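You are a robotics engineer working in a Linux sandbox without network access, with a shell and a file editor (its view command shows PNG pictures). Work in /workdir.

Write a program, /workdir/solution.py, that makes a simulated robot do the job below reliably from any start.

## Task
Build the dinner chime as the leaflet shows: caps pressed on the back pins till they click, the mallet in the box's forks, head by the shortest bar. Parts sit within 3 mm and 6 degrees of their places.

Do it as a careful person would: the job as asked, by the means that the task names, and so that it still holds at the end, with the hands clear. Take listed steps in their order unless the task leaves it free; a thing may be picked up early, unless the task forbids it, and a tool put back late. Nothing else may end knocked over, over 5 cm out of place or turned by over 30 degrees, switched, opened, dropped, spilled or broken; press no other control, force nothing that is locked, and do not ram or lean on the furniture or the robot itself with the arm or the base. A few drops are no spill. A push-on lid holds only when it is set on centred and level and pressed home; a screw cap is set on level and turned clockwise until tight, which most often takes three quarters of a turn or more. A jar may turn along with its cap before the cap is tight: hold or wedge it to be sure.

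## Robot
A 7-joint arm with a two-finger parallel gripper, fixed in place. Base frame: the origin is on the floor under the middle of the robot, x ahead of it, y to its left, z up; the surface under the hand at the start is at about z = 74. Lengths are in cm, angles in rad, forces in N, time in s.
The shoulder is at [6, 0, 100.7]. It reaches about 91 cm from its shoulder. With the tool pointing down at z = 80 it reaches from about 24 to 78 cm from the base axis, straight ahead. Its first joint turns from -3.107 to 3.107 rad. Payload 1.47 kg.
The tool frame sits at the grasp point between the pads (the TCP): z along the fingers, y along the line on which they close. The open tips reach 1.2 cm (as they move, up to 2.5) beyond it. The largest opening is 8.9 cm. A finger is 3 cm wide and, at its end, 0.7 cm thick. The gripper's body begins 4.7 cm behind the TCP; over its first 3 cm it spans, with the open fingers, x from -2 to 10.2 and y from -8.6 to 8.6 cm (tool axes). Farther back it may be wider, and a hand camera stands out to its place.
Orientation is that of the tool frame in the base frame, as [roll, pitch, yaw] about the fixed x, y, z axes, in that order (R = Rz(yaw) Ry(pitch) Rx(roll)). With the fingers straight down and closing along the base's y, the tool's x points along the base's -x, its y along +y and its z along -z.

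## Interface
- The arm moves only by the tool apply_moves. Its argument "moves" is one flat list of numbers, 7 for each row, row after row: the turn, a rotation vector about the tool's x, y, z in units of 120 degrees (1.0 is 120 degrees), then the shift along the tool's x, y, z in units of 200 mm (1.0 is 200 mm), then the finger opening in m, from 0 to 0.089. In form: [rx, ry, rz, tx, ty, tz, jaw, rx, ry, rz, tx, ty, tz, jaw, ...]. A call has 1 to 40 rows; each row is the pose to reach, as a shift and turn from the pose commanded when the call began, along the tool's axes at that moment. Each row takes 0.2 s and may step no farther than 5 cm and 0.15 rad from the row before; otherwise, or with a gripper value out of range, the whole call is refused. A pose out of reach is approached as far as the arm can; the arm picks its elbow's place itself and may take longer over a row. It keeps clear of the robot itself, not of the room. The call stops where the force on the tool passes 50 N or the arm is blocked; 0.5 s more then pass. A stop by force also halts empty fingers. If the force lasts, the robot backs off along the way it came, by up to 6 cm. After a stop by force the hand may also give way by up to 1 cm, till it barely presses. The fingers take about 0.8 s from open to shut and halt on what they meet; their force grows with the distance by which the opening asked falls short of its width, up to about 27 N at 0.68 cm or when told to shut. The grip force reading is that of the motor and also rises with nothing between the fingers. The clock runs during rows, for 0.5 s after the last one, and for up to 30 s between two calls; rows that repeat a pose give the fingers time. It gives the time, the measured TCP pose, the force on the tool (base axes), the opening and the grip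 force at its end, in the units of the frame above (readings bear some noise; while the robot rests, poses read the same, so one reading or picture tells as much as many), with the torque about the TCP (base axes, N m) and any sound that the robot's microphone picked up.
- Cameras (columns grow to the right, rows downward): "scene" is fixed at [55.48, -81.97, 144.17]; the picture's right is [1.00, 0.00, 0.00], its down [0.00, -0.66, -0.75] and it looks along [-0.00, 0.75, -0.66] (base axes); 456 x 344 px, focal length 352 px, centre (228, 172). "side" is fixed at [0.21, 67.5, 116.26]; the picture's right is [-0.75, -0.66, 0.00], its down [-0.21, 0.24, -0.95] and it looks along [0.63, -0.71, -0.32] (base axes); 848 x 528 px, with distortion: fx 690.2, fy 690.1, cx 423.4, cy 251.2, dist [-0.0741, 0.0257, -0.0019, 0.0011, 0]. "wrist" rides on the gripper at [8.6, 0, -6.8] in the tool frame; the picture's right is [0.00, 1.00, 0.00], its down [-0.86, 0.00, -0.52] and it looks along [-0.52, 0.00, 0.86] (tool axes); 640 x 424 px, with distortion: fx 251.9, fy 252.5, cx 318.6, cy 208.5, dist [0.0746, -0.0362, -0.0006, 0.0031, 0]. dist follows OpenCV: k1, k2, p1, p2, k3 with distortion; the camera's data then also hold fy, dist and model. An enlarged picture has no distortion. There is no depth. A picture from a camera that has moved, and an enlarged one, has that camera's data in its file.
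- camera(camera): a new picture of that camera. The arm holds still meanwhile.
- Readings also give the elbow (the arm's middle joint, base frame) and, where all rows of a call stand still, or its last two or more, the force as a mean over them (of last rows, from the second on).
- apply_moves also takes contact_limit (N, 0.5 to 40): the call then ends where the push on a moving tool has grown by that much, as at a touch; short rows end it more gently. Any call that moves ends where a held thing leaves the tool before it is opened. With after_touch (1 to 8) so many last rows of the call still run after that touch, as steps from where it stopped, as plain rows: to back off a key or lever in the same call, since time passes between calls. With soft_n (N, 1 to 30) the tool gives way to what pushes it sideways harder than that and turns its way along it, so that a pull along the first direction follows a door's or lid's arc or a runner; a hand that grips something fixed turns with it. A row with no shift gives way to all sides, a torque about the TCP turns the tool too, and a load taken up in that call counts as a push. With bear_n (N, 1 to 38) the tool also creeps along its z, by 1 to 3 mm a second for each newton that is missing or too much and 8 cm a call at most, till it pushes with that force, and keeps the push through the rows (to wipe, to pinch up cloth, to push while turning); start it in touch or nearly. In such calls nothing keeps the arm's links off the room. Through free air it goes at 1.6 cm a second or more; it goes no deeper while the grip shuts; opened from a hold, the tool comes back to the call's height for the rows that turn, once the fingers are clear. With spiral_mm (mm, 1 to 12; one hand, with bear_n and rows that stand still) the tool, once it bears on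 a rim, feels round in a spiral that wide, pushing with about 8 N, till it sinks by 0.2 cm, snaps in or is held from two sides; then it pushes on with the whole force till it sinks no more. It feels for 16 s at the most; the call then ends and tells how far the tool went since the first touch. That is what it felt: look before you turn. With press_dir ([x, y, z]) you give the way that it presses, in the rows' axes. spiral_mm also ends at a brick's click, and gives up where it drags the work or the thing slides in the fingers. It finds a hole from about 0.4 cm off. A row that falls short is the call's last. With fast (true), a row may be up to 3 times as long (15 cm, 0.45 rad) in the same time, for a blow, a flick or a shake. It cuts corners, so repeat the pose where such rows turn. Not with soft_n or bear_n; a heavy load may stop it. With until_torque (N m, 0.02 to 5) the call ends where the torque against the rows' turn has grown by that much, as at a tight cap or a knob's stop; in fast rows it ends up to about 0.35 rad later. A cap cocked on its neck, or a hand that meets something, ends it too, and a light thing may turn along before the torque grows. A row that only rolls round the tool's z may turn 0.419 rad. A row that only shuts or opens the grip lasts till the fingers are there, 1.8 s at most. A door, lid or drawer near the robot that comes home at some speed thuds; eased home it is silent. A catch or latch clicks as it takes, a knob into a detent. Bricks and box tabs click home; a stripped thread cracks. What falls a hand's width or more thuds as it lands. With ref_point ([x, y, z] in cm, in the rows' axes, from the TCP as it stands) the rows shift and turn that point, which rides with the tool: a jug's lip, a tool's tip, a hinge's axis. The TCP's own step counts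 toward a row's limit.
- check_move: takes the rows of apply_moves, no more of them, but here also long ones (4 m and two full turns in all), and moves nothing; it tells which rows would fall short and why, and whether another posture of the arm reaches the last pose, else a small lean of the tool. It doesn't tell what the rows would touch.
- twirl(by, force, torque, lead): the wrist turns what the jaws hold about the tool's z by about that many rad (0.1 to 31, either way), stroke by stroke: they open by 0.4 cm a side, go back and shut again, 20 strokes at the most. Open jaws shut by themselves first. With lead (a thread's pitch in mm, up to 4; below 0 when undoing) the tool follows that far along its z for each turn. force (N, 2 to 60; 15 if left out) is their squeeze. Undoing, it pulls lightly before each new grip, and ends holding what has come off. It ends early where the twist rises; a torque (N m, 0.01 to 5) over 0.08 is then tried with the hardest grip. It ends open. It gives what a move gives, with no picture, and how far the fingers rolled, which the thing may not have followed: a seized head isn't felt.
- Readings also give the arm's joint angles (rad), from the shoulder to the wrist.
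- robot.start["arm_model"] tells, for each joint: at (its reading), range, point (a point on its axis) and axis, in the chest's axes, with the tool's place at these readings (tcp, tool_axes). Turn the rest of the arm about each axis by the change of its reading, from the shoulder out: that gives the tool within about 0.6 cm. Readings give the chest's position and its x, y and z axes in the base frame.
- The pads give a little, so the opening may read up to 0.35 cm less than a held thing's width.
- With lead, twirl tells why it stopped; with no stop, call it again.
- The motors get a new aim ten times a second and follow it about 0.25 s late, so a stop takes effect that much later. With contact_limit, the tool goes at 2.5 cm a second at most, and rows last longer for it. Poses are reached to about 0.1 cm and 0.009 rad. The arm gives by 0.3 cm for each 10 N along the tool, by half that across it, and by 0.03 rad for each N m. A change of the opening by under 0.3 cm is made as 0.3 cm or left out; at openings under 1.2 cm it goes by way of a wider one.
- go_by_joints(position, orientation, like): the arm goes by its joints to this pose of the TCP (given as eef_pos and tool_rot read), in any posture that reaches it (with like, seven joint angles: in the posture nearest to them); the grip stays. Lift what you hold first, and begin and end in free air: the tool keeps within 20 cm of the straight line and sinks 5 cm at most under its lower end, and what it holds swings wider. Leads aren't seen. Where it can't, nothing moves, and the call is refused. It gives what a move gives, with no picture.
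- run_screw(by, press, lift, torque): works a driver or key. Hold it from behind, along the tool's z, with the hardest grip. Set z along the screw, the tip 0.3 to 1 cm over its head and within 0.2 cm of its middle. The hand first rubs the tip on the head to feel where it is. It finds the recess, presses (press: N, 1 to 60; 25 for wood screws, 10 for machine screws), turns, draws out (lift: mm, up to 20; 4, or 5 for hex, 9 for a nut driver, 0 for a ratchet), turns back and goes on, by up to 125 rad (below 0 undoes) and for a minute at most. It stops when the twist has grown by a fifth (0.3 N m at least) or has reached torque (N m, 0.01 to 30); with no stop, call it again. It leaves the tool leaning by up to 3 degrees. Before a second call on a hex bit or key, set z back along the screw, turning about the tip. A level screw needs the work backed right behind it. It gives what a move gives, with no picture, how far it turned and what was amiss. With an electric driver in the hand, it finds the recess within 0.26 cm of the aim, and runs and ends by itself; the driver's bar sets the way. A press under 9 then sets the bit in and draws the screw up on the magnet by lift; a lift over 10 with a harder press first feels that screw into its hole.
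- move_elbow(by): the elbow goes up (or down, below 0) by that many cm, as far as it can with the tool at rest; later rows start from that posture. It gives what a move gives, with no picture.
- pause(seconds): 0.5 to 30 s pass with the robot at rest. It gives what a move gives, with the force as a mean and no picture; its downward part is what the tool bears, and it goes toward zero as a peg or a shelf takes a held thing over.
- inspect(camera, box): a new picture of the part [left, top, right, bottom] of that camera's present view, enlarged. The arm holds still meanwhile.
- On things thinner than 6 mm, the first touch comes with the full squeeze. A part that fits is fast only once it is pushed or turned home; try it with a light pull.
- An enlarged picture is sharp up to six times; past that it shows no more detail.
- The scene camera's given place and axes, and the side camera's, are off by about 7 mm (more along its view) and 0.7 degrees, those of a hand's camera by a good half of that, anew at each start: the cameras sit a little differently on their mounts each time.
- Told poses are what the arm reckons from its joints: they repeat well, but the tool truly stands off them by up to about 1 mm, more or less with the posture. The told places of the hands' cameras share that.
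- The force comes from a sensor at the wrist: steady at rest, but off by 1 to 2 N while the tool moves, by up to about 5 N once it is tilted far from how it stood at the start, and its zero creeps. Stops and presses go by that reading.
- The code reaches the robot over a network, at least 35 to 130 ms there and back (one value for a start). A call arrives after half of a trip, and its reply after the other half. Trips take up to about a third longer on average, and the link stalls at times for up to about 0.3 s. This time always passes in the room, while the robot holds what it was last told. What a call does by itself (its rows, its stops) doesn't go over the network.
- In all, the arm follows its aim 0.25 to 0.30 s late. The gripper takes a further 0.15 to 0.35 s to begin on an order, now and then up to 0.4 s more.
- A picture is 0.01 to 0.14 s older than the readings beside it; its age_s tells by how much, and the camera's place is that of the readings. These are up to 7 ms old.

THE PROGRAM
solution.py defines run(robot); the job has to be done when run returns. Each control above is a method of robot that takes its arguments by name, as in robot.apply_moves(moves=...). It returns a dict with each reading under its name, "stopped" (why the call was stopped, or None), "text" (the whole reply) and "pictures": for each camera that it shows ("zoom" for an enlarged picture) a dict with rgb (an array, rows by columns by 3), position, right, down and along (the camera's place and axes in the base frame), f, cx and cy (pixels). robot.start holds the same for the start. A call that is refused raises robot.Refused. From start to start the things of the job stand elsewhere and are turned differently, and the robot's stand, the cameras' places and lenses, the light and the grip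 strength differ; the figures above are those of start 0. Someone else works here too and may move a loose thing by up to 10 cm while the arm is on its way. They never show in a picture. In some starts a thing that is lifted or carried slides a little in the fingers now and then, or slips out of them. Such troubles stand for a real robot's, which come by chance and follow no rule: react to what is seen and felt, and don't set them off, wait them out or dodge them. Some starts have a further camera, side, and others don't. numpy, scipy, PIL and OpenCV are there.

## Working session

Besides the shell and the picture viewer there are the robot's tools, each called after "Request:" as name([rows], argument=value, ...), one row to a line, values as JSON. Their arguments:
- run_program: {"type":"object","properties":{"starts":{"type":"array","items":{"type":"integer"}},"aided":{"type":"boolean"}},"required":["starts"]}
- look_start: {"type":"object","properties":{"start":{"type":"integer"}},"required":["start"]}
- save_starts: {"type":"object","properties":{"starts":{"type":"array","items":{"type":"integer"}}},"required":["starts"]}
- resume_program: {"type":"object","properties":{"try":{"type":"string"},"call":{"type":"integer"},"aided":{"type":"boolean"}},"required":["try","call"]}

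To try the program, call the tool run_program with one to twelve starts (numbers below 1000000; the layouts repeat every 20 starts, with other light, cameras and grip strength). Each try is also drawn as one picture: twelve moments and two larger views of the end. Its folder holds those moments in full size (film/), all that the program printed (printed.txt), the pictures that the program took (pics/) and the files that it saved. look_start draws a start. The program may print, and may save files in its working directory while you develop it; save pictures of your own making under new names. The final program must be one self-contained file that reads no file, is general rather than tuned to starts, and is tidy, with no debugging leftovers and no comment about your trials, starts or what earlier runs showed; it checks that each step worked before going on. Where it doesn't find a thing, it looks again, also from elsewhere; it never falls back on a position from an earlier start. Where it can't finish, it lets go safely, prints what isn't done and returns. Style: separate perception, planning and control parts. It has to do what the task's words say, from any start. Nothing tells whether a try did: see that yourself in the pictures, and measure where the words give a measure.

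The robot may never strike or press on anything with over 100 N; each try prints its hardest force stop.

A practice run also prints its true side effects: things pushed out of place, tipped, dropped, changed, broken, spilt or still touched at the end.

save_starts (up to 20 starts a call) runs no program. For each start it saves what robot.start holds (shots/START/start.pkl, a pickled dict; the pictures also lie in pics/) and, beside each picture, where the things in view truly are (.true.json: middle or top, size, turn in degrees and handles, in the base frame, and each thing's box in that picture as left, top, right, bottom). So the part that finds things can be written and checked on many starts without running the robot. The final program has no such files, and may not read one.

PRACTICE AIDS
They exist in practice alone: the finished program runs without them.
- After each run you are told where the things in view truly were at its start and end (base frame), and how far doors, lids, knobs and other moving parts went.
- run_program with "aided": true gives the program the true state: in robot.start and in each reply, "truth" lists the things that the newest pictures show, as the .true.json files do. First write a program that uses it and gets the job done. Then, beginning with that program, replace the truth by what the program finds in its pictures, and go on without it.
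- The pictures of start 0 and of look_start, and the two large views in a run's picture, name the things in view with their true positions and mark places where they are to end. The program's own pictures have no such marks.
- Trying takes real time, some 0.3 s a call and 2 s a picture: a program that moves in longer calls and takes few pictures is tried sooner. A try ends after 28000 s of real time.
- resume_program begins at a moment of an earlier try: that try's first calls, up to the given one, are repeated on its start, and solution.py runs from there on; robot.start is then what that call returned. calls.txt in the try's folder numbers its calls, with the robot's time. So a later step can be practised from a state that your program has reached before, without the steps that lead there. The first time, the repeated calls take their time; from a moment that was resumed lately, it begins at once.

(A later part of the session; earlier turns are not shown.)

```bash
cd /workdir && cat src/25_detect.py src/27_stray.py src/30_scene.py
```

```text
# ---------------------------------------------------------------------------------------------------------------------
# Perception: finding things
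# ---------------------------------------------------------------------------------------------------------------------

SHOULDER = np.array([6.0, 0.0, 100.7])
FARTHEST = 93.0
SHADE_OF = {"strip": "green", "bar": "gold", "cap": "red", "mallet": "tan"}
LAID_OUT_AT = {"strip": 0.5, "bar": RACK_HEIGHT + 0.3, "cap": 0.8, "mallet": 2.55}
IN_HAND = {"strip": (1.5, 0.2, 0.3, 0.01, 0.15, 0.03), "bar": (1.5, 0.2, 0.3, 0.01, 0.15, 0.03),
           "cap": (0.4, 0.2, 0.2, 0.005, 0.005, 0.001), "mallet": (1.5, 0.2, 0.3, 0.001, 0.15, 0.03)}


@dataclass
class Blob:
    """A patch of one shade, laid out on a level plane."""
    centre: np.ndarray
    yaw: float
    length: float
    width: float
    area: float
    whole: bool


def radius_of(point):
    return math.hypot(point[0] - SHOULDER[0], point[1] - SHOULDER[1])


def azimuth_of(point):
    return math.atan2(point[1] - SHOULDER[1], point[0] - SHOULDER[0])


def find_blobs(view, shade, z, least_pixels=12):
    _, labels, stats, _ = cv2.connectedComponentsWithStats((view.shade(shade) > 0.5).astype(np.uint8), connectivity=4)
    blobs = []
    for label in np.flatnonzero(stats[:, cv2.CC_STAT_AREA] >= least_pixels):
        if label == 0:
            continue
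        contours, _ = cv2.findContours((labels == label).astype(np.uint8), cv2.RETR_EXTERNAL, cv2.CHAIN_APPROX_NONE)
        points = view.on_plane(max(contours, key=len)[:, 0], z)
        flat = points[:, :2].astype(np.float32)
        (x, y), (a, b), degrees = cv2.minAreaRect(flat)
        if radius_of((x, y)) > FARTHEST:
            continue
        pixel = np.linalg.norm(np.array([x, y, z]) - view.eye) / view.focal
        blobs.append(Blob(np.array([x, y, z]), rad(degrees) + (0 if a >= b else math.pi / 2), max(a, b) + pixel,
                          min(a, b) + pixel, cv2.contourArea(flat), bool(view.sees(points, border=1).all())))
    return blobs


def slide_along(view, blob, shapes):
    """Which of the long, holed shapes the blob is a part of, and where along its axis that shape lies.

    The holes decide, since glare, a finger or the picture's border may cut the blob short.
    """
    axis = flat_pose(*(blob.centre + UP * shapes[0].size[2] / 2), blob.yaw)
    step, width = 0.1, shapes[0].size[1]
    xs = np.arange(-240, 241) * step

    def profile(image, y):
        return view.sample(image, view.project(apply(axis, np.column_stack([xs, np.full(len(xs), y), 0 * xs])))[0])

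    seen = view.sees(apply(axis, np.column_stack([xs, 0 * xs, 0 * xs])), border=2)
    darkest = np.min([profile(view.light, y) for y in np.linspace(-0.15, 0.15, 5) * width], axis=0)
    dots = np.clip(1 - darkest / np.maximum(np.minimum(np.roll(darkest, 8), np.roll(darkest, -8)), 0.02), 0, 0.5) * 2
    likeness = np.max([profile(view.shade(shapes[0].pieces[0].shade), y * width) for y in (-0.27, 0.27)], axis=0)
    best = (0.0, None)
    for shape in shapes:
        length = shape.size[0]
        play = (length - blob.length) / 2 + 1.0
        for centre in np.arange(-play, play, step):
            holes = np.round((centre + np.array(shape.holes)) / step).astype(int) + len(xs) // 2
            holes = holes[seen[holes]]
            out = np.abs(xs - centre) - length / 2
            inside, beyond = seen & (out < -0.3), seen & (out > 0.6) & (out < 1.6)
            if len(holes) < 2 or np.sort(dots[holes])[-2] < 0.25:
                continue
            score = dots[holes].mean() + likeness[inside].mean() - (0.5 * likeness[beyond].mean() if beyond.any() else 0.2)
            if score > best[0]:
                best = (score, (shape, flat_pose(*blob.centre, blob.yaw) @ flat_pose(centre, 0, 0)))
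    return best[1]


def guess_parts(view, kind, z):
    """The shapes and rough poses of the parts of this kind in the view, were their middles at this height."""
    guesses = []
    for blob in find_blobs(view, SHADE_OF[kind], z):
        slant = np.linalg.norm(blob.centre[:2] - view.eye[:2]) / (view.eye[2] - z)
        pose = flat_pose(*blob.centre, blob.yaw)
        if kind == "cap":
            if 0.9 < blob.width < 2.6 and blob.length < 2.6 + 2.5 * slant:
                guesses.append((CAP, pose))
        elif kind == "mallet":
            if 9.0 < blob.length < 19.5 and blob.width < 2.2 + slant:
                for flip in (0.0, math.pi):
                    turned = pose @ flat_pose(0, 0, 0, flip) @ flat_pose(blob.length / 2 - SHAFT_END, 0, 0)
                    if (view.share("dark", apply(turned, ring(0.8, (HEAD_X, 0, 0), 12))) or 0) > 0.5:
                        guesses.append((MALLET, turned))
        else:
            shapes = BARS if kind == "bar" else [STRIP]
            length, width, height = shapes[0].size
            if 5.0 < blob.length < length + 2.0 and 0.6 * width < blob.width < width + 0.8 + 1.3 * height * slant:
                guesses += filter(None, [slide_along(view, blob, shapes)])
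    return guesses


def fit_resting(shape, guess, view, reaches=(0.8, 0.4, 0.2, 0.1), screens=()):
    """The pose of a part that rests at the guess's height and tilt."""
    attitude = pose_of(guess[:3, :3], 0.0)
    tilted = replace(shape, pieces=[replace(piece, points=apply(attitude, piece.points)) for piece in shape.pieces])
    spins = shape is CAP and abs(guess[2, 2]) > 0.9
    fit = fit_shape(tilted, flat_pose(*guess[:3, 3]), [view], ON_TABLE[:5] + (0.002,) if spins else ON_TABLE, reaches, screens)
    return replace(fit, pose=fit.pose @ attitude)


def find_parts(view, kind, z):
    fits = [(shape, fit_resting(shape, guess, view)) for shape, guess in guess_parts(view, kind, z)]
    return [(shape, fit) for shape, fit in fits if fit.support > 0.65 and fit.seen > 0.5]


def bore_agreement(view, pose):
    """1 if the cap's end that faces the camera looks as the pose says (only its foot has a bore), -1 if not, else 0."""
    facing = pose[:3, 2] @ unit(view.eye - pose[:3, 3])
    middle, rim = (apply(pose, ring(radius, (0, 0, math.copysign(0.8, facing)), 12)) for radius in (0.12, 0.48))
    if abs(facing) < 0.3 or not view.sees(middle).all():
        return 0
    light = [np.median(view.sample(view.light, view.project(points)[0])) for points in (middle, rim)]
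    return 1 if (light[0] < 0.6 * light[1]) == (facing < 0) else -1


def fit_in_hand(shape, grip, view):
    """The pose of the held part. It is taken to be as high and as level as before unless the view says otherwise."""
    guess, between = view.tool @ grip, shape is CAP
    fine = (0.5, 0.3, 0.15, 0.08, 0.04)
    kept = fit_shape(shape, guess, [view], np.multiply(IN_HAND[shape.kind], (1, 1, 0.02, 0.2, 0.01, 1)), fine, past_fingers=between)
    free = fit_shape(shape, kept.pose, [view], IN_HAND[shape.kind], fine, past_fingers=between)

    def merit(fit):
        return fit.support * min(fit.seen / 0.5, 1.0) - 0.3 * fit.error - min(fit.spread[0], 0.2)

    if merit(free) < (0.5 if between else 0.75):
        if between:
            starts = [guess @ flat_pose(0, 0, -slide) for slide in (0.3, 0.6)]
        else:
            pad = apply(inverse(grip), UP * 1.5)
            starts = [guess @ twist([*pad, 0, tip, 0]) @ twist([slide - pad[0], -pad[1], -pad[2], 0, 0, 0])
                      for slide in (-2.0, -1.0, 0.0, 1.0, 2.0) for tip in (-0.3, -0.15, 0.0, 0.15, 0.3)]
        fits = [fit_shape(shape, start, [view], IN_HAND[shape.kind], (0.7, 0.3, 0.1, 0.04), past_fingers=between) for start in starts]
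        free = max([free] + fits, key=merit)
    return free if merit(free) > merit(kept) + (0.15 if between else 0.06) else kept


def frame_template(yaw, cell):
    """Positive just inside the box's outline and negative just outside of it."""
    half = math.ceil(21.5 / cell)
    ys, xs = np.mgrid[-half:half + 1, -half:half + 1] * cell
    u, v = xs * math.cos(yaw) + ys * math.sin(yaw), ys * math.cos(yaw) - xs * math.sin(yaw)
    out = np.maximum(np.abs(u) - BOX_SIZE[0] / 2, np.abs(v) - BOX_SIZE[1] / 2)
    inner, outer = (out < 0) & (out > -2.0), (out > 0) & (out < 2.0)
    return (inner / inner.sum() - outer / outer.sum()).astype(np.float32)


def find_box(view, top_z, yaw_hint=None):
    """The box's pose from one view. The sound holes tell its front from its back unless a rough turn is known."""
    cell, count = 0.5, 220
    origin = view.eye[:2] - cell * count / 2
    wood, known = view.plan_map(view.shade("wood") - 0.5, top_z, origin, cell, count)
    best = (0.0, None)
    for yaw in np.radians(np.arange(0, 180, 4)):
        template = frame_template(yaw, cell)
        _, score, _, (column, row) = cv2.minMaxLoc(cv2.matchTemplate(wood, template, cv2.TM_CCORR))
        if score > best[0]:
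            x, y = origin + (np.array([column, row]) + len(template) // 2) * cell
            best = (score, flat_pose(x, y, top_z, yaw))
    if best[0] < 0.45:
        return None
    guesses = [best[1] @ flat_pose(0, 0, 0, k * math.pi / 2) for k in range(4)]
    if yaw_hint is not None:
        guesses = [min(guesses, key=lambda guess: abs(wrap(yaw_of(guess) - yaw_hint)))]
    fits = [fit_shape(BOX, guess, [view], (2.0, 2.0, 0.5, 0.01, 0.01, 0.1), (1.8, 1.0, 0.6, 0.3)) for guess in guesses]
    if yaw_hint is None:
        holes = np.vstack([ring(0.5, (x, BAR_ROW_Y, 0), 6) for x in BAR_XS])
        fits = [fit for fit in fits if (view.share("hole", apply(fit.pose, holes)) or 0) > 0.7]
    if not fits:
        return None
    fit = max(fits, key=lambda fit: fit.support)
    fit.pose = flat_pose(*fit.pose[:2, 3], top_z, yaw_of(fit.pose))
    return fit



# ---------------------------------------------------------------------------------------------------------------------
# Perception: parts that have strayed and may lie anyhow
# ---------------------------------------------------------------------------------------------------------------------

def carve_lumps(views, shape, centre, radius, table_z, screens):
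    """Clouds of points round a centre that have the part's shade from all sides, the likeliest first."""
    cell = 0.35
    across = np.arange(-radius, radius, cell)
    grid = np.stack(np.meshgrid(centre[0] + across, centre[1] + across, table_z + np.arange(0.2, 9.0, cell), indexing="ij"), axis=-1)
    points = grid.reshape(-1, 3)
    alike = np.array([view.sample(view.shade(SHADE_OF[shape.kind]), view.project(points)[0].reshape(len(across), -1, 2)).ravel() > 0.5
                      for view in views])
    some = np.flatnonzero(alike.sum(axis=0) >= 2)
    seen = np.array([view.sees(points[some], screens, border=0) for view in views])
    votes, against = (seen & alike[:, some]).sum(axis=0), (seen & ~alike[:, some]).sum(axis=0)
    score = np.zeros(len(points))
    score[some] = np.where(votes >= 2, votes - 0.5 * against, 0.0)
    labels, count = ndimage.label(score.reshape(grid.shape[:3]) > 0, np.ones((3, 3, 3)))
    lumps = []
    for label in range(1, count + 1):
        members = np.flatnonzero(labels.ravel() == label)
        levels = [level for level in (3.0, 2.0, 1.5) if (score[members] >= level).sum() * cell ** 3 > 0.12 * np.prod(shape.size)]
        if levels:
            cloud = points[members[score[members] >= levels[0]]]
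            lumps.append((np.linalg.norm(cloud.mean(axis=0)[:2] - centre[:2]) - 20.0 * levels[0], cloud))
    return [cloud for _, cloud in sorted(lumps, key=lambda lump: lump[0])]


def attitudes_for(shape, cloud):
    """The ways in which a part might fill a cloud of points."""
    centre = cloud.mean(axis=0)
    if shape is CAP:
        lying = [flat_pose(*centre, rad(yaw)) @ twist([0, 0, 0, 0, math.pi / 2, 0]) for yaw in range(0, 360, 30)]
        return [flat_pose(*centre), flat_pose(*centre) @ twist([0, 0, 0, math.pi, 0, 0])] + lying
    axis = np.linalg.svd(cloud - centre, full_matrices=False)[2][0]
    along = (cloud - centre) @ axis
    centre = centre + axis * (along.min() + along.max()) / 2
    poses = []
    for x in (axis, -axis) if shape is MALLET else (axis,):
        y = unit(np.cross(UP, x))
        level = pose_of(np.column_stack([x, y, np.cross(x, y)]), centre)
        rolls = {"strip": (0, 45, 90, 135), "bar": (0, 30, 90, -30), "mallet": (0,)}[shape.kind]
        poses += [level @ twist([slide, 0, 0, rad(roll), 0, 0]) for roll in rolls for slide in (-1.5, 0.0, 1.5)]
    return poses


def settled(shape, pose, table_z):
    """The fitted pose, right side up as far as the part's symmetry goes, and level if it is nearly so."""
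    if shape is MALLET:
        y = unit(np.cross(UP, pose[:3, 0]))
        return pose_of(np.column_stack([pose[:3, 0], y, np.cross(pose[:3, 0], y)]), pose[:3, 3])
    if shape is CAP:
        tilt = min((0.0, math.pi / 2, math.pi), key=lambda rest: abs(tilt_of(pose) - rest))
        if abs(tilt_of(pose) - tilt) > rad(12):
            return pose
        pose = flat_pose(*pose[:3, 3], math.atan2(pose[1, 2], pose[0, 2])) @ twist([0, 0, 0, 0, tilt, 0])
    else:
        pose = pose if pose[2, 2] >= 0 else pose @ twist([0, 0, 0, math.pi, 0, 0])
        if abs(pose[2, 0]) > rad(1.5) or abs(pose[2, 1]) > rad(8):
            return pose
        pose = flat_pose(*pose[:3, 3], yaw_of(pose))
    over_table = pose[2, 3] - table_z - shape.size[2] / 2
    return shifted(pose, -UP * over_table) if over_table < 0.3 else pose


def fit_anyhow(shape, cloud, views, screens):
    """The best fit of a part to the place of a cloud of points, in any attitude."""
    if shape is CAP:
        freedom, reaches = (0.6, 0.6, 0.6, 0.3, 0.3, 0.001), (0.6, 0.3, 0.15, 0.08, 0.04)
    else:
        freedom, reaches = (2.0, 0.6, 0.6, 0.001 if shape is MALLET else 0.2, 0.05, 0.05), (1.2, 0.6, 0.3, 0.15, 0.1)
    fits = [fit_shape(replace(shape, play=0.04), guess, views, freedom, reaches, screens) for guess in attitudes_for(shape, cloud)]

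    def merit(fit):
        bore = sum(bore_agreement(view, fit.pose) for view in views) if shape is CAP else 0
        return fit.support * min(fit.seen / 0.5, 1.0) - 0.05 * fit.error + 0.05 * bore

    return max(fits, key=merit)


# ---------------------------------------------------------------------------------------------------------------------
# Perception: what is known of the table
# ---------------------------------------------------------------------------------------------------------------------

@dataclass(eq=False)
class Part:
    shape: Shape
    pose: np.ndarray
    quality: float = 0.0
    seen_in: View = None
    strayed: bool = False   # it does not lie as the kit is laid out


@dataclass
class Scene:
    """The box, the parts still lying about, the places that others were taken from, and the steps done."""
    wanted: list
    table_z: float = TABLE_Z
    box: np.ndarray = None
    loose: list = field(default_factory=list)
    taken: list = field(default_factory=list)
    done: list = field(default_factory=list)
    stands: dict = field(default_factory=dict)

    @property
    def top_z(self):
        return self.table_z + BOX_HEIGHT

    def level(self, box):
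        return flat_pose(*box[:2, 3], self.top_z, yaw_of(box))

    def lying(self, shape):
        return [part for part in self.loose if part.shape is shape]

    def needed(self, shape):
        return sum(step.shape is shape and step not in self.done for step in self.wanted)

    def placed(self, but=None):
        """The shape and pose of each part whose place is known."""
        return [(step.shape, self.box @ step.seat) for step in self.done if step is not but] \
            + [(part.shape, part.pose) for part in self.loose if part is not but]

    def screens_of(self, kind):
        return [hull for shape, pose in self.placed() if shape.kind == kind for hull in envelope(shape, pose, 0.15)]

    def take_up(self, part):
        self.loose.remove(part)
        if not part.strayed:
            self.taken.append(part)

    # The box

    def fork_screens(self, box):
        return [apply(box, cuboid((1.3, 2.6, 2.8), (x, MALLET_SEAT[1], 1.4))) for x in FORK_XS]

    def fit_box(self, guess, view, screens, reaches):
        """Its height is left a little free, since the arm's own reckoning varies that much with its posture."""
        fit = fit_shape(assembly(self.done), self.level(guess), [view], (0.5, 0.5, 0.1, 0.001, 0.001, 0.03), reaches,
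                        self.fork_screens(guess) + list(screens))
        return fit if fit.support > 0.72 and max(fit.spread[:2]) < 0.1 and abs(fit.pose[2, 3] - self.top_z) < 0.35 else None

    def follow_box(self, view, screens=()):
        """Sharpen the box's pose from a view, or find where it has gone; tells whether the view shows it well."""
        fit = self.fit_box(self.box, view, screens, (0.6, 0.3, 0.15, 0.08))
        if fit is None:
            found = find_box(view, self.top_z, yaw_of(self.box))
            fit = found and self.fit_box(found.pose, view, screens, (1.0, 0.6, 0.3, 0.15, 0.08))
        if fit is not None:
            self.box = flat_pose(*fit.pose[:3, 3], yaw_of(fit.pose))
        return fit is not None

    def misfit(self, step, pose):
        """How far a part is from its seat, as a shift in the box's frame and an angle."""
        local = inverse(self.box) @ pose
        axis = 2 if step.shape is CAP else 0
        alike = local[:3, axis] @ step.seat[:3, axis]
        if step.shape.holes:
            alike = min(abs(alike), abs(local[2, 2]))
        return local[:3, 3] - step.seat[:3, 3], math.acos(np.clip(alike, -1, 1))

    def sight_seated(self, step, view):
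        """The pose in which the view shows a part on its seat, if it does."""
        layers = ("strip", "bar", "cap")
        above = layers[layers.index(step.shape.kind) + 1:] if step.shape.kind in layers else ()
        screens = self.fork_screens(self.box) + [hull for kind in above for hull in self.screens_of(kind)]
        fit = fit_resting(step.shape, self.box @ step.seat, view, (0.5, 0.3, 0.15, 0.1), screens)
        shift, angle = self.misfit(step, fit.pose)
        near = np.linalg.norm(shift) < (0.9 if step.shape is MALLET else 0.35) and angle < rad(4)
        return fit.pose if near and fit.support > 0.6 and fit.seen > 0.15 else None

    # The loose parts

    def update(self, view):
        """Take over what a view shows of the loose parts: where they lie now, and which are gone."""
        for kind in dict.fromkeys(step.shape.kind for step in self.wanted if step not in self.done):
            for shape, fit in find_parts(view, kind, self.table_z + LAID_OUT_AT[kind]):
                if self.needed(shape) and self._may_lie_at(shape, fit.pose, view):
                    self._note(Part(shape, fit.pose, fit.support * min(fit.seen, 0.8), view))
        box = [apply(self.box, cuboid((28.0, 26.0, 8.0), (0, 0, -0.5)))]
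        for part in [part for part in self.loose if part.seen_in is not view]:
            spine = apply(part.pose, np.linspace(-0.4, 0.4, 9)[:, None] * [part.shape.size[0], 0, 0])
            share = view.share(part.shape.pieces[0].shade, spine, box)
            if share is not None and share < 0.15 and np.linalg.norm(part.pose[:3, 3] - view.eye) < 45:
                self.loose.remove(part)
        self._note_stands()

    def follow(self, part, view):
        """Sharpen a part's pose from a near view; tells whether it is still there and lies as it was thought to."""
        if part.seen_in is not view:
            fit = fit_resting(replace(part.shape, play=0.04), part.pose, view) if part.shape is not CAP \
                else fit_resting(CAP, part.pose, view, (0.8, 0.4, 0.2, 0.1, 0.05))
            if fit.support > (0.6 if part.strayed else 0.75) and fit.seen > 0.3 and max(fit.spread[:2]) < 0.1:
                part.pose, part.seen_in = fit.pose, view
        return part.seen_in is view

    def unexplained(self, view, shape):
        """The places on the table of patches that have this part's shade and belong to no known part."""
        known = self.screens_of(shape.kind)
        area = shape.size[0] * shape.size[1]
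        return [blob.centre for blob in find_blobs(view, SHADE_OF[shape.kind], self.table_z + 1.0)
                if 0.3 * area < blob.area < 4.0 * area and view.sees(blob.centre[None], known)[0]]

    def _may_lie_at(self, shape, pose, view):
        """Parts on the box, the strays and the drawings on the leaflet are not parts as they are laid out."""
        x, y, _ = np.abs(apply(inverse(self.box), pose[:3, 3]))
        hulls = [apply(self.box, cuboid((BOX_SIZE[0] - 3, BOX_SIZE[1] - 3, 3.0), (0, 0, 1.5)))]
        hulls += [hull for part in self.loose if part.strayed and part.shape.kind == shape.kind
                  for hull in envelope(part.shape, part.pose)]
        if x < BOX_SIZE[0] / 2 and y < BOX_SIZE[1] / 2 or any(behind_hull(view.eye, hull, pose[None, :3, 3])[0] for hull in hulls):
            return False
        return shape is not CAP or (view.share("table", apply(pose, ring(2.2))) or 0) > 0.25

    def _note(self, new):
        """A sighting sharpens the known part at that place; one elsewhere has to be clear or wanted to count."""
        known = sorted(self.lying(new.shape), key=lambda part: gap_xy(part.pose, new.pose))
        if known and gap_xy(known[0].pose, new.pose) < 1.5:
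            old = known[0]
            if new.quality > min(old.quality - 0.1, 0.7) and not old.strayed:
                turn = wrap(yaw_of(new.pose) - yaw_of(old.pose))
                turn = 0.0 if new.shape is CAP else turn if new.shape is MALLET else wrap(2 * turn) / 2
                old.pose = flat_pose(*new.pose[:3, 3], yaw_of(old.pose) + turn)
                old.quality, old.seen_in = new.quality, new.seen_in
        elif len(known) < self.needed(new.shape):
            self.loose.append(new)
        elif new.quality > 0.72:
            if known[0].seen_in is not new.seen_in and gap_xy(known[0].pose, new.pose) < 12 and new.shape is not CAP \
                    and (len(known) == 1 or distance_to([(known[0].pose, new.shape.size)], new.pose[None, :3, 3])[0] < 1.0):
                self.loose.remove(known[0])
            self.loose.append(new)

    def _note_stands(self):
        """The rack lies under the bars and the holder under the mallet, as long as those have not been taken."""
        bars = [part.pose for part in self.loose if part.shape.kind == "bar" and not part.strayed]
        if len(bars) == len(BARS):
            centre = np.mean([pose[:2, 3] for pose in bars], axis=0)
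            rack = flat_pose(*centre, self.table_z, yaw_of(bars[0]) + math.pi / 2)
            self.stands["rack"] = [(rack @ flat_pose(0, y, RACK_HEIGHT / 2), (23.0, 1.2, RACK_HEIGHT)) for y in (-4.0, 4.0)] \
                + [(rack @ flat_pose(x, 0, 0.3), (1.2, 9.2, 0.6)) for x in (-10.6, 10.6)]
        for mallet in self.lying(MALLET):
            if not mallet.strayed:
                holder = flat_pose(*mallet.pose[:2, 3], self.table_z, yaw_of(mallet.pose))
                self.stands["holder"] = [(holder @ flat_pose(-0.3, 0, 0.25), (14.5, 3.6, 0.5))] \
                    + [(holder @ flat_pose(x, 0, 1.6), (1.0, 2.3, 3.2)) for x in (-6.52, 5.98)]

    def obstacles(self, but=None):
        """Everything that the hand has to keep off, as (pose, size) of cuboids."""
        things = [(self.box @ flat_pose(0, 0, -BOX_HEIGHT / 2), BOX_SIZE[:2] + (BOX_HEIGHT,))]
        things += [(self.box @ flat_pose(x, MALLET_SEAT[1], 1.35), (1.0, 2.3, 2.7)) for x in FORK_XS]
        things += [(self.box @ flat_pose(*pin_xy(column, back), PIN_HEIGHT / 2), (0.5, 0.5, PIN_HEIGHT))
                   for column in range(4) for back in (False, True)]
        things += [thing for stand in self.stands.values() for thing in stand]
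        for shape, pose in self.placed(but):
            things.append((pose, shape.size))
            if shape is MALLET:
                things.append((pose @ flat_pose(HEAD_X, 0, 0), (2 * HEAD_RADIUS,) * 3))
        return things


def distance_to(things, points):
    nearest = np.full(len(points), 99.0)
    for pose, size in things:
        out = np.abs((points - pose[:3, 3]) @ pose[:3, :3]) - np.array(size) / 2
        nearest = np.minimum(nearest, np.linalg.norm(np.maximum(out, 0), axis=1) + np.minimum(out.max(axis=1), 0))
    return nearest
```

```bash
cd /workdir && cat src/40_plan.py src/50_arm.py
```

```text
# ---------------------------------------------------------------------------------------------------------------------
# Planning
# ---------------------------------------------------------------------------------------------------------------------

WRIST_BEHIND_TCP, WRIST_OFFSET, WRIST_RADIUS = 24.7, 7.6, 6.0
LONGEST_STRETCH = 64.2
WRIST_TURN_LIMIT = rad(168)
FINGER_HALF_WIDTH = 1.5
OUT_OF_THE_QUESTION = 1e3


@dataclass
class GraspStyle:
    """How a kind of part is taken, across its width."""
    tips_at: tuple          # height of the fingers' lowest edge, from the part's middle; all but the first are for strays
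    offsets: tuple          # along its length
    best_offset: float
    offset_scale: float
    leans: tuple            # degrees about the closing line; above 0 the camera rises
    best_lean: float
    lean_scale: float
    rolls: tuple = (0,)     # degrees about the part's length, where it lies and where it is seated
    roll_scale: float = 5.0


LEANS = (-15, -8, 0, 8, 15, 22, 30, 38, 45)
GRASP_STYLES = {
    "strip": GraspStyle((-0.35, -0.05), tuple(np.linspace(-8, 8, 9)), 2.0, 5.0, LEANS, 0.0, 24.0, (0, -2, 2, -4, 4), 3.5),
    "bar": GraspStyle((-0.9, -0.5, -0.16), (-1.2, -0.6, 0.0, 0.6, 1.2), 0.2, 1.0, LEANS, 0.0, 18.0),
    "cap": GraspStyle((-0.58, -0.3, 0.0), (0.0,), 0.0, 1.0, (0, 8, 15, 22, 30, 36, 42, 48, 54), 12.0, 30.0),
    "mallet": GraspStyle((-1.2, -0.8, -0.4), (-3.6, -2.0, 0.0, 1.5, 3.0), 1.5, 5.0, LEANS, 0.0, 28.0,
                         (0, -10, 10, -20, 20, -30, 30), 12.0),
}
CAP_TURNING_STYLE = GraspStyle((-0.58, -0.3, 0.0), (-0.5, 0.0, 0.5, 0.9, 1.3), 0.5, 2.0, (-14, -7, 0, 12, 24, 35, 45, 55, 65), 0.0, 50.0)


@dataclass
class Grasp:
    tool: np.ndarray        # where the TCP goes
    opening: float          # on the way there
    grip: np.ndarray        # the part's pose in the tool frame once it is held
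    cost: float


def hand_pose(position, heading, lean=0.0, roll=0.0):
    """Fingers down with the camera toward the heading; then leaning that way, then rolled sideways."""
    return pose_of(Rotation.from_euler("xyz", [math.pi + roll, -lean, heading]).as_matrix(), position)


def hand_angles(pose):
    roll, pitch, heading = Rotation.from_matrix(pose[:3, :3]).as_euler("xyz")
    return heading, -pitch, wrap(roll - math.pi)


def polar(azimuth, radius, z):
    return np.array([SHOULDER[0] + radius * math.cos(azimuth), SHOULDER[1] + radius * math.sin(azimuth), z])


def wrist_turn(pose):
    """The heading as counted from straight away from the robot; the last joint cannot take it through half a turn."""
    return wrap(yaw_of(pose) - azimuth_of(pose[:3, 3]))


def wrist_centre(pose):
    along = pose[:3, 2]
    joint = pose[:3, 3] - WRIST_BEHIND_TCP * along
    inward = SHOULDER - joint - ((SHOULDER - joint) @ along) * along
    return joint + WRIST_OFFSET * inward / max(np.linalg.norm(inward), 1e-6)


def stretch(pose):
    return float(np.linalg.norm(wrist_centre(pose) - SHOULDER))


def within_reach(pose, limit=LONGEST_STRETCH):
    """The pose, drawn toward the robot as far as it has to be."""
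    inward = SHOULDER - polar(azimuth_of(pose[:3, 3]), 0.25, SHOULDER[2])
    while stretch(pose) > limit and radius_of(pose[:3, 3]) > 30:
        pose = shifted(pose, inward)
    return pose


def posture_cost(pose, rise):
    """How awkward the pose, and the way down to it from that much higher, is for the arm."""
    length, turn = max(stretch(pose), stretch(shifted(pose, UP * rise)) - 0.3), abs(wrist_turn(pose))
    if length > LONGEST_STRETCH or turn > WRIST_TURN_LIMIT:
        return OUT_OF_THE_QUESTION
    return 0.12 * max(length - 60.0, 0) ** 2 + (max(turn - rad(100), 0) / rad(50)) ** 2


def hand_points(opening, tip):
    """Points on the fingers, and on the rest of the hand, in the tool frame."""
    fingers = [[x, side * (opening / 2 + share * thick), tip - height]
               for height, thick in ((0, 0.7), (0.5, 0.7), (1.0, 0.8), (1.6, 0.9), (2.3, 1.1), (3.0, 1.25), (3.7, 1.4), (4.5, 2.2), (5.5, 3.0), (6.5, 4.1))
               for x in np.linspace(-FINGER_HALF_WIDTH, FINGER_HALF_WIDTH, 7) for side in (-1, 1) for share in (0.0, 1.0)]
    camera = [[x, y, -4.7] for x in (6.0, 8.2, 10.4) for y in (-2.5, 0.0, 2.5)]
    body = np.vstack([ring(1.0, count=16) * [4.0, 5.5, 0] + UP * z for z in (-7.7, -11.0, -15.0, -19.0, -23.0)])
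    return np.array(fingers), np.vstack([camera, body])


def crowding_cost(tool, opening, things, table_z):
    """How near the hand comes to anything. The finger tips may come close over what lies right under them."""
    fingers, rest = (apply(tool, points) for points in hand_points(opening, tip_length(opening)))
    lowest = fingers[:, 2].min()
    beside = [(pose, size) for pose, size in things if apply(pose, cuboid(size))[:, 2].max() > lowest - 0.08]
    gaps = [distance_to(beside, fingers).min() + 0.1 if beside else 9.0,
            min(distance_to(things, rest).min(), rest[:, 2].min() - table_z) - 0.6,
            distance_to(things, wrist_centre(tool)[None])[0] - WRIST_RADIUS - 0.6]
    if min(gaps) < -0.15 or lowest < table_z:
        return OUT_OF_THE_QUESTION
    return 12.0 * max(0.6 - min(gaps), 0) ** 2


def hand_on_part(width, tips_at, offset, lean, roll=0.0, opening=0.0):
    """The tool's pose in a part's frame. A leaning finger takes the part near its lower corner."""
    tool = hand_pose(np.zeros(3), 0.0, lean)
    corner = np.array([-math.copysign(FINGER_HALF_WIDTH, lean), 0.0, tip_length(width)])
    anchor = corner * [np.interp(abs(lean), np.radians([0, 10, 45]), [0.0, 0.4, 0.95]), 1, 1]
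    lift = abs(math.sin(roll)) * (opening / 2 + 0.7)
    return shifted(tool, [offset - apply(tool, anchor)[0], 0.0, tips_at + lift - apply(tool, corner)[2]])


def release_opening(shape):
    return shape.size[1] + 1.0


def roomiest(options, opening, things, table_z):
    """Of options (cost, tool pose, result), the result that is best once the hand's room is counted, and its cost."""
    best = (None, OUT_OF_THE_QUESTION)
    for cost, tool, result in sorted(options, key=lambda option: option[0]):
        if cost >= best[1]:
            break
        cost += crowding_cost(tool, opening, things, table_z)
        if cost < best[1]:
            best = (result, cost)
    return best


def plan_seating(scene, step, grip, turn_now=None):
    """The best of the part's like seats for this grip, in the box's frame, and its cost."""
    options = []
    for likeness in likenesses(step.shape):
        for roll in GRASP_STYLES[step.shape.kind].rolls:
            lift = abs(math.sin(rad(roll))) * (2.0 if step.shape is STRIP else 0.0)
            seat = step.seat @ likeness @ twist([0, 0, lift, rad(roll), 0, 0])
            tool = scene.box @ seat @ inverse(grip)
            travel = 0.0 if turn_now is None else 0.1 * abs(wrist_turn(tool) - turn_now)
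            options.append((posture_cost(tool, 6.0) + travel + min((roll / 3.5) ** 2, 4.0), tool, seat))
    return roomiest(options, release_opening(step.shape), scene.obstacles(but=step), scene.table_z)


def cap_set_downs(grip):
    """(cost, lean, TCP height) for setting a held cap on the table. It costs least where the cap will settle upright."""
    options = []
    for lean in np.radians(np.arange(-10, 69, 6)):
        tool = hand_pose(np.zeros(3), 0.0, lean)
        tilt = tilt_of(tool @ grip)
        quarters = round(tilt / (math.pi / 2))
        cap = apply(tool @ grip, CAP.pieces[0].points)[:, 2].min()
        fingers = apply(tool, [[x, 0, tip_length(CAP.size[1])] for x in (-FINGER_HALF_WIDTH, FINGER_HALF_WIDTH)])[:, 2].min() - 0.12
        cost = 8.0 * quarters + ((tilt - quarters * math.pi / 2) / rad(15)) ** 2 + (max(cap - fingers, 0) / 0.3) ** 2 + (lean / rad(60)) ** 4
        options.append((cost, lean, -min(cap, fingers)))
    return options


def plan_parking(scene, shape, grip):
    """The hand's pose for putting the held part down where another was taken from, and its cost."""
    things, options = scene.obstacles(), []
    if shape is CAP:
        spots = [apply(part.pose, (share * part.shape.size[0], 0, 0)) for part in scene.taken if part.shape in (STRIP, CAP)
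                 for share in ((-0.4, -0.2, 0.0, 0.2, 0.4) if part.shape is STRIP else (0.0,))]
        set_downs = sorted(cap_set_downs(grip))[:6]
        for spot, room in zip(spots, distance_to(things, np.array(spots))):
            for cost, lean, height in set_downs:
                for turn in (0.0, -0.5, 0.5, -1.0, 1.0):
                    tool = hand_pose(np.zeros(3), azimuth_of(spot) + turn, lean)
                    tool = shifted(tool, [*(spot - (tool @ grip)[:3, 3])[:2], scene.table_z + height])
                    awkward = ((radius_of(spot) - 60.0) / 12.0) ** 2 + 0.1 * max(9.0 - room, 0) ** 2 + turn ** 2
                    options.append((cost + awkward + posture_cost(tool, 6.0), tool, tool))
    else:
        for part in scene.taken:
            spine = apply(part.pose, np.linspace(-0.5, 0.5, 11)[:, None] * [shape.size[0], 0, 0])
            if part.shape is shape and (shape is not STRIP or distance_to(things, spine).min() > 1.2):
                tools = [part.pose @ likeness @ inverse(grip) for likeness in likenesses(shape)]
                options += [(posture_cost(tool, 6.0), tool, tool) for tool in tools]
    return roomiest(options, release_opening(shape), things, scene.table_z - 0.3)


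def grasp_frames(part):
    """(frame, width, cost) for each way across a part: the fingers close along the frame's y."""
    if part.shape is not CAP:
        return [(part.pose @ flat_pose(0, 0, 0, turn), part.shape.size[1], 0.0) for turn in (0.0, math.pi)]
    axis, frames = part.pose[:3, 2], []
    for degrees in range(0, 360, 15):
        frame = flat_pose(*part.pose[:3, 3], math.atan2(axis[1], axis[0]) + rad(degrees))
        slant = abs(axis @ frame[:3, 1])
        askew = slant * math.sqrt(max(1 - slant ** 2, 0.0))
        frames.append((frame, CAP.size[1] * (1 + 0.83 * askew), 12.0 * askew + slant))
    return frames


def grasps_on(part, style):
    """All grasps of this style, costed by themselves alone."""
    lies_on_barrel = part.shape is CAP and abs(part.pose[2, 2]) < 0.7
    for frame, width, frame_cost in grasp_frames(part):
        sign = frame[:3, 0] @ part.pose[:3, 0] if part.shape is MALLET else 1.0
        depths = style.tips_at if part.strayed else style.tips_at[:1]
        for (rank, tips_at), offset, lean, roll in product(enumerate(depths), style.offsets, style.leans, style.rolls):
            if lies_on_barrel and tips_at > -0.2 and abs(frame[:3, 1] @ part.pose[:3, 2]) < 0.9:
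                continue
            for play, tightness in ((1.3, 0.0), (0.7, 0.6)):
                held = hand_on_part(part.shape.size[1], tips_at, sign * offset, rad(lean), rad(roll), width + play)
                tool = frame @ twist([0, 0, 0, rad(roll), 0, 0]) @ held
                cost = posture_cost(tool, 5.0) + frame_cost + tightness + 1.5 * rank + (roll / style.roll_scale) ** 2 \
                    + ((offset - style.best_offset) / style.offset_scale) ** 2 + ((lean - style.best_lean) / style.lean_scale) ** 2
                # The pads square up a flat-sided part, while a round one stays as it lay.
                grip = inverse(held) if part.shape.holes else inverse(tool) @ part.pose
                yield Grasp(tool, width + play, grip, cost)


def plan_grasp(scene, part, step, turn_now):
    """The best way to take a part such that it can be seated for this step or, with no step, put down in the open."""
    turning = part.shape is CAP and step is None
    if part.shape is CAP and not turning and tilt_of(part.pose) > rad(5):
        return None

    def sequel_cost(grip):
        if step is not None:
            return plan_seating(scene, step, grip)[1]
        return min(cap_set_downs(grip))[0] if turning else plan_parking(scene, part.shape, grip)[1]

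    things, sequels, best = scene.obstacles(but=part), {}, None
    grasps = list(grasps_on(part, CAP_TURNING_STYLE if turning else GRASP_STYLES[part.shape.kind]))
    for grasp in grasps:
        grasp.cost += 0.1 * abs(wrist_turn(grasp.tool) - turn_now)
    for grasp in sorted(grasps, key=lambda grasp: grasp.cost):
        to_beat = best.cost if best else OUT_OF_THE_QUESTION
        if grasp.cost >= to_beat:
            break
        key = (np.round(grasp.grip[:3, 2 if part.shape is CAP else 0:], 2) + 0.0).tobytes()
        if grasp.cost + sequels.get(key, 0.0) < to_beat:
            grasp.cost += crowding_cost(grasp.tool, grasp.opening, things, scene.table_z)
            if grasp.cost < to_beat and key not in sequels:
                sequels[key] = sequel_cost(grasp.grip)
            grasp.cost += sequels.get(key, 0.0)
            if grasp.cost < to_beat:
                best = grasp
    return best


def plan_rake(scene, part):
    """For a part that cannot be gripped: where the shut fingers go down behind its nearer end, and where they draw it to."""
    reach = max(part.shape.size[0] / 2 - 2.0, 0.0)
    end = min(apply(part.pose, [(-reach, 0, 0), (reach, 0, 0)]), key=radius_of)
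    headings = azimuth_of(end) + np.radians(np.arange(-90, 91, 30)) if part.shape is CAP else yaw_of(part.pose) + np.radians([-90, 90])
    corners, things, options = apply(part.pose, cuboid(part.shape.size)), scene.obstacles(but=part), []
    low, high = corners[:, 2].min(), corners[:, 2].max()
    for heading, lean in product(headings, np.radians([12, 20, 28, 36, 44, 52])):
        outward = np.array([math.cos(heading), math.sin(heading), 0.0])
        behind = ((corners - part.pose[:3, 3]) @ outward).max() + 0.5 + (high - low - 0.3) * math.tan(lean)
        tool = hand_pose(np.zeros(3), heading, lean)
        tool = shifted(tool, [*(end + behind * outward)[:2], low + 0.3] - apply(tool, (-FINGER_HALF_WIDTH, 0, tip_length(0.0))))
        drawn = shifted(tool, -outward * 5.5)
        cost = posture_cost(tool, 5.0) + wrap(heading - azimuth_of(end)) ** 2 + lean + crowding_cost(drawn, 0.0, things, scene.table_z)
        options.append((cost, tool, (tool, drawn)))
    return roomiest(options, 0.0, things, scene.table_z)[0]


def plan_path(start, turn_now, goal, step_cm, step_rad):
    """Poses from start to goal that swing round the shoulder and keep the last joint off its limit."""
    def numbers(pose, turn):
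        _, lean, roll = hand_angles(pose)
        return np.array([azimuth_of(pose[:3, 3]), radius_of(pose[:3, 3]), pose[2, 3], turn, lean, roll])

    first, last = numbers(start, turn_now), numbers(goal, wrist_turn(goal))
    limit = max(LONGEST_STRETCH - 1.0, stretch(start), stretch(goal)) + 0.01
    change = np.abs(last - first)
    extent = max((change[0] * max(first[1], last[1]) + change[1] + change[2]) / step_cm, (change[0] + change[3:].sum()) / step_rad)
    path = [start]
    for share in np.linspace(0, 1, 6 * math.ceil(extent) + 2)[1:]:
        azimuth, radius, z, turn, lean, roll = first + (last - first) * share
        path.append(within_reach(hand_pose(polar(azimuth, radius, z), azimuth + turn, lean, roll), limit))
    rows = [start]
    for before, pose in zip(path, path[1:]):
        if np.linalg.norm(pose[:3, 3] - rows[-1][:3, 3]) > step_cm or np.linalg.norm(turn_between(rows[-1], pose)) > step_rad:
            rows.append(before)
    return rows[1:] + [goal]


def camera_pose(target, distance, heading, lean):
    """The hand's pose from which its camera sees the target a little above the middle of the picture."""
    tool = hand_pose(np.zeros(3), heading, lean)
    sight = tool[:3, :3] @ np.array([-0.33, 0.0, 0.94])
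    return within_reach(shifted(tool, target - distance * sight - apply(tool, (8.6, 0.0, -6.8))), LONGEST_STRETCH - 1.5)


def poses_round(spot):
    """Three hand poses that see a spot from well apart."""
    azimuth, radius = azimuth_of(spot), radius_of(spot)
    aside, lean = 9.0 * np.array([-math.sin(azimuth), math.cos(azimuth), 0.0]), rad(np.interp(radius, [40, 60], [5, 20]))
    return [camera_pose(spot - aside, 23.0, azimuth, lean), camera_pose(spot, 26.0, azimuth, rad(45 if radius > 55 else -10)),
            camera_pose(spot + aside, 23.0, azimuth, lean)]


def survey_poses(table_z, azimuth_now):
    """Hand poses whose pictures together cover the table, beginning on the side that the hand is on."""
    azimuths = np.radians([-60, -20, 20] if azimuth_now < rad(-20) else [20, -20, -60])
    return [hand_pose(polar(azimuth, 52.0, table_z + 38.0), azimuth, rad(31)) for azimuth in azimuths]


def search_poses(table_z):
    """Nearer views of the whole table: out along its far part and back along its near one."""
    far = [hand_pose(polar(azimuth, 62.0, table_z + 24.0), azimuth, rad(28)) for azimuth in np.radians(np.arange(-85, 60, 28))]
    near = [hand_pose(polar(azimuth, 40.0, table_z + 24.0), azimuth, rad(8)) for azimuth in np.radians(np.arange(45, -90, -42))]
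    return far + near

# ---------------------------------------------------------------------------------------------------------------------
# Control
# ---------------------------------------------------------------------------------------------------------------------

class Setback(Exception):
    """A try at a step went wrong in a way that a fresh look and another try may mend."""


class Dropped(Setback):
    """The held part has left the fingers."""


class Unfinished(Exception):
    """The job cannot be finished."""


class Arm:
    """Moves in the base frame, on top of the robot's rows."""

    def __init__(self, robot):
        self.robot = robot
        self.jaw = robot.start["opening"]
        self.holding = None
        self.clicks = 0
        self._note(robot.start)

    def _note(self, reply):
        self.reply = reply
        self.pose = pose_of(Rotation.from_euler("xyz", reply["tool_rot"]).as_matrix(), reply["eef_pos"])
        self.opening = reply["opening"]

    @property
    def z(self):
        return self.pose[2, 3]

    @property
    def turn(self):
        """The wrist's turn, unwrapped to the side that the last joint is really on."""
        turn = wrist_turn(self.pose)
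        return turn + 2 * math.pi * round((-self.reply["joint angles"][6] - turn) / (2 * math.pi))

    def _send(self, poses, **options):
        """Run one row for each pose. Returns why the call was stopped, if it was."""
        moves = []
        for pose in poses:
            step = inverse(self.pose) @ pose
            moves += [*turn_between(np.eye(4), step) / rad(120), *step[:3, 3] / 20.0, min(self.jaw, 8.9) / 100]
        try:
            self._note(self.robot.apply_moves(moves=[float(value) for value in moves], **options))
        except self.robot.Refused as refusal:
            raise Setback(f"a move was refused: {refusal}") from refusal
        heard = self.reply["text"].lower().partition("heard:")[2].partition("\n")[0]
        self.clicks += "snap" in heard or "click" in heard
        if self.holding is not None and self.opening < self.holding.size[1] - 0.6:
            self.holding = None
            raise Dropped("it slipped out of the fingers")
        return self.reply["stopped"]

    def travel(self, goal, opening=None):
        """Through free air to the goal, where the arm comes to rest; tells whether it got there."""
        if opening is not None:
            self.jaw = opening
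        step_cm, step_rad = (4.5, 0.135) if self.holding is None else (3.0, 0.11)
        for _ in range(8):
            rows = plan_path(self.pose, self.turn, goal, step_cm, step_rad)
            last = len(rows) <= 20
            stopped = self._send(rows + [goal] * 2 if last else rows[:18])
            if stopped and "force" in stopped:
                raise Setback("the hand met something on its way")
            if last and np.linalg.norm(self.pose[:3, 3] - goal[:3, 3]) < 0.5 and np.linalg.norm(turn_between(self.pose, goal)) < 0.03:
                return True
            if last and not stopped:
                break
        return False

    def slide(self, goal, speed, limit=None, rest=0):
        """Straight to the goal at a speed in cm/s. With a force limit, tells whether a touch ended the move."""
        step = inverse(self.pose) @ goal
        six = np.concatenate([step[:3, 3], turn_between(np.eye(4), step)])
        count = max(math.ceil(np.linalg.norm(six[:3]) / (0.2 * speed)), math.ceil(np.linalg.norm(six[3:]) / 0.08), 1)
        count = min(count, 40 - rest)
        rows = [self.pose @ twist(six * k / count) for k in range(1, count + 1)] + [goal] * rest
        stopped = self._send(rows, **({} if limit is None else {"contact_limit": limit}))
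        return bool(stopped) and "force" in stopped

    def lower(self, depth, speed, limit):
        return self.slide(shifted(self.pose, -UP * depth), speed, limit)

    def feel_in(self, force):
        """Bear down and feel round in a spiral, till the held part sinks over what it stands on."""
        down = self.pose[:3, :3].T @ -UP
        self._send([self.pose] * 3, bear_n=force, spiral_mm=5, press_dir=[float(value) for value in down])

    def rise_to(self, z, speed=12.0, rest=0):
        if z > self.z + 0.1:
            self.slide(within_reach(shifted(self.pose, UP * (z - self.z)), max(LONGEST_STRETCH + 0.3, stretch(self.pose))), speed, rest=rest)

    def set_jaw(self, opening):
        self.jaw, self.holding = opening, None
        self._send([self.pose])

    def close_on(self, shape):
        """Shut the fingers; tells whether something as wide as this part is between them."""
        self.set_jaw(0.0)
        if -0.5 < self.opening - shape.size[1] < (0.8 if shape is CAP else 0.4):
            self.holding = shape
        return self.holding is not None


class Eye:
    """The hand camera. Its told pose is finer than the tool's reading, so each picture also sharpens the arm's pose."""

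    def __init__(self, robot, arm):
        self.robot, self.arm = robot, arm
        self.mount = Mount()
        self._on_tool = []

    def look(self):
        return self._view(self.robot.camera(camera="wrist")["pictures"]["wrist"])

    def zoom(self, view, point, times):
        """An enlarged picture round a point; `view` is a plain one from the same place."""
        height, width = view.rgb.shape[:2]
        half = np.array([width, height]) / (2 * times)
        centre = np.clip(view.project(point[None])[0][0], half, np.array([width, height]) - half)
        box = [int(round(value)) for value in (*(centre - half), *(centre + half))]
        return self._view(self.robot.inspect(camera="wrist", box=box)["pictures"]["zoom"], view.table_colour)

    def _view(self, picture, table_colour=None):
        told = told_pose(picture)
        if len(self._on_tool) < 8:
            self._on_tool.append(inverse(self.arm.pose) @ told)
        on_tool = np.array(self._on_tool)
        mean = pose_of(Rotation.from_matrix(on_tool[:, :3, :3]).mean().as_matrix(), on_tool[:, :3, 3].mean(axis=0))
        self.arm.pose = told @ inverse(mean)
        return View(picture, self.arm.pose, self.arm.opening, self.mount, table_colour)
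```

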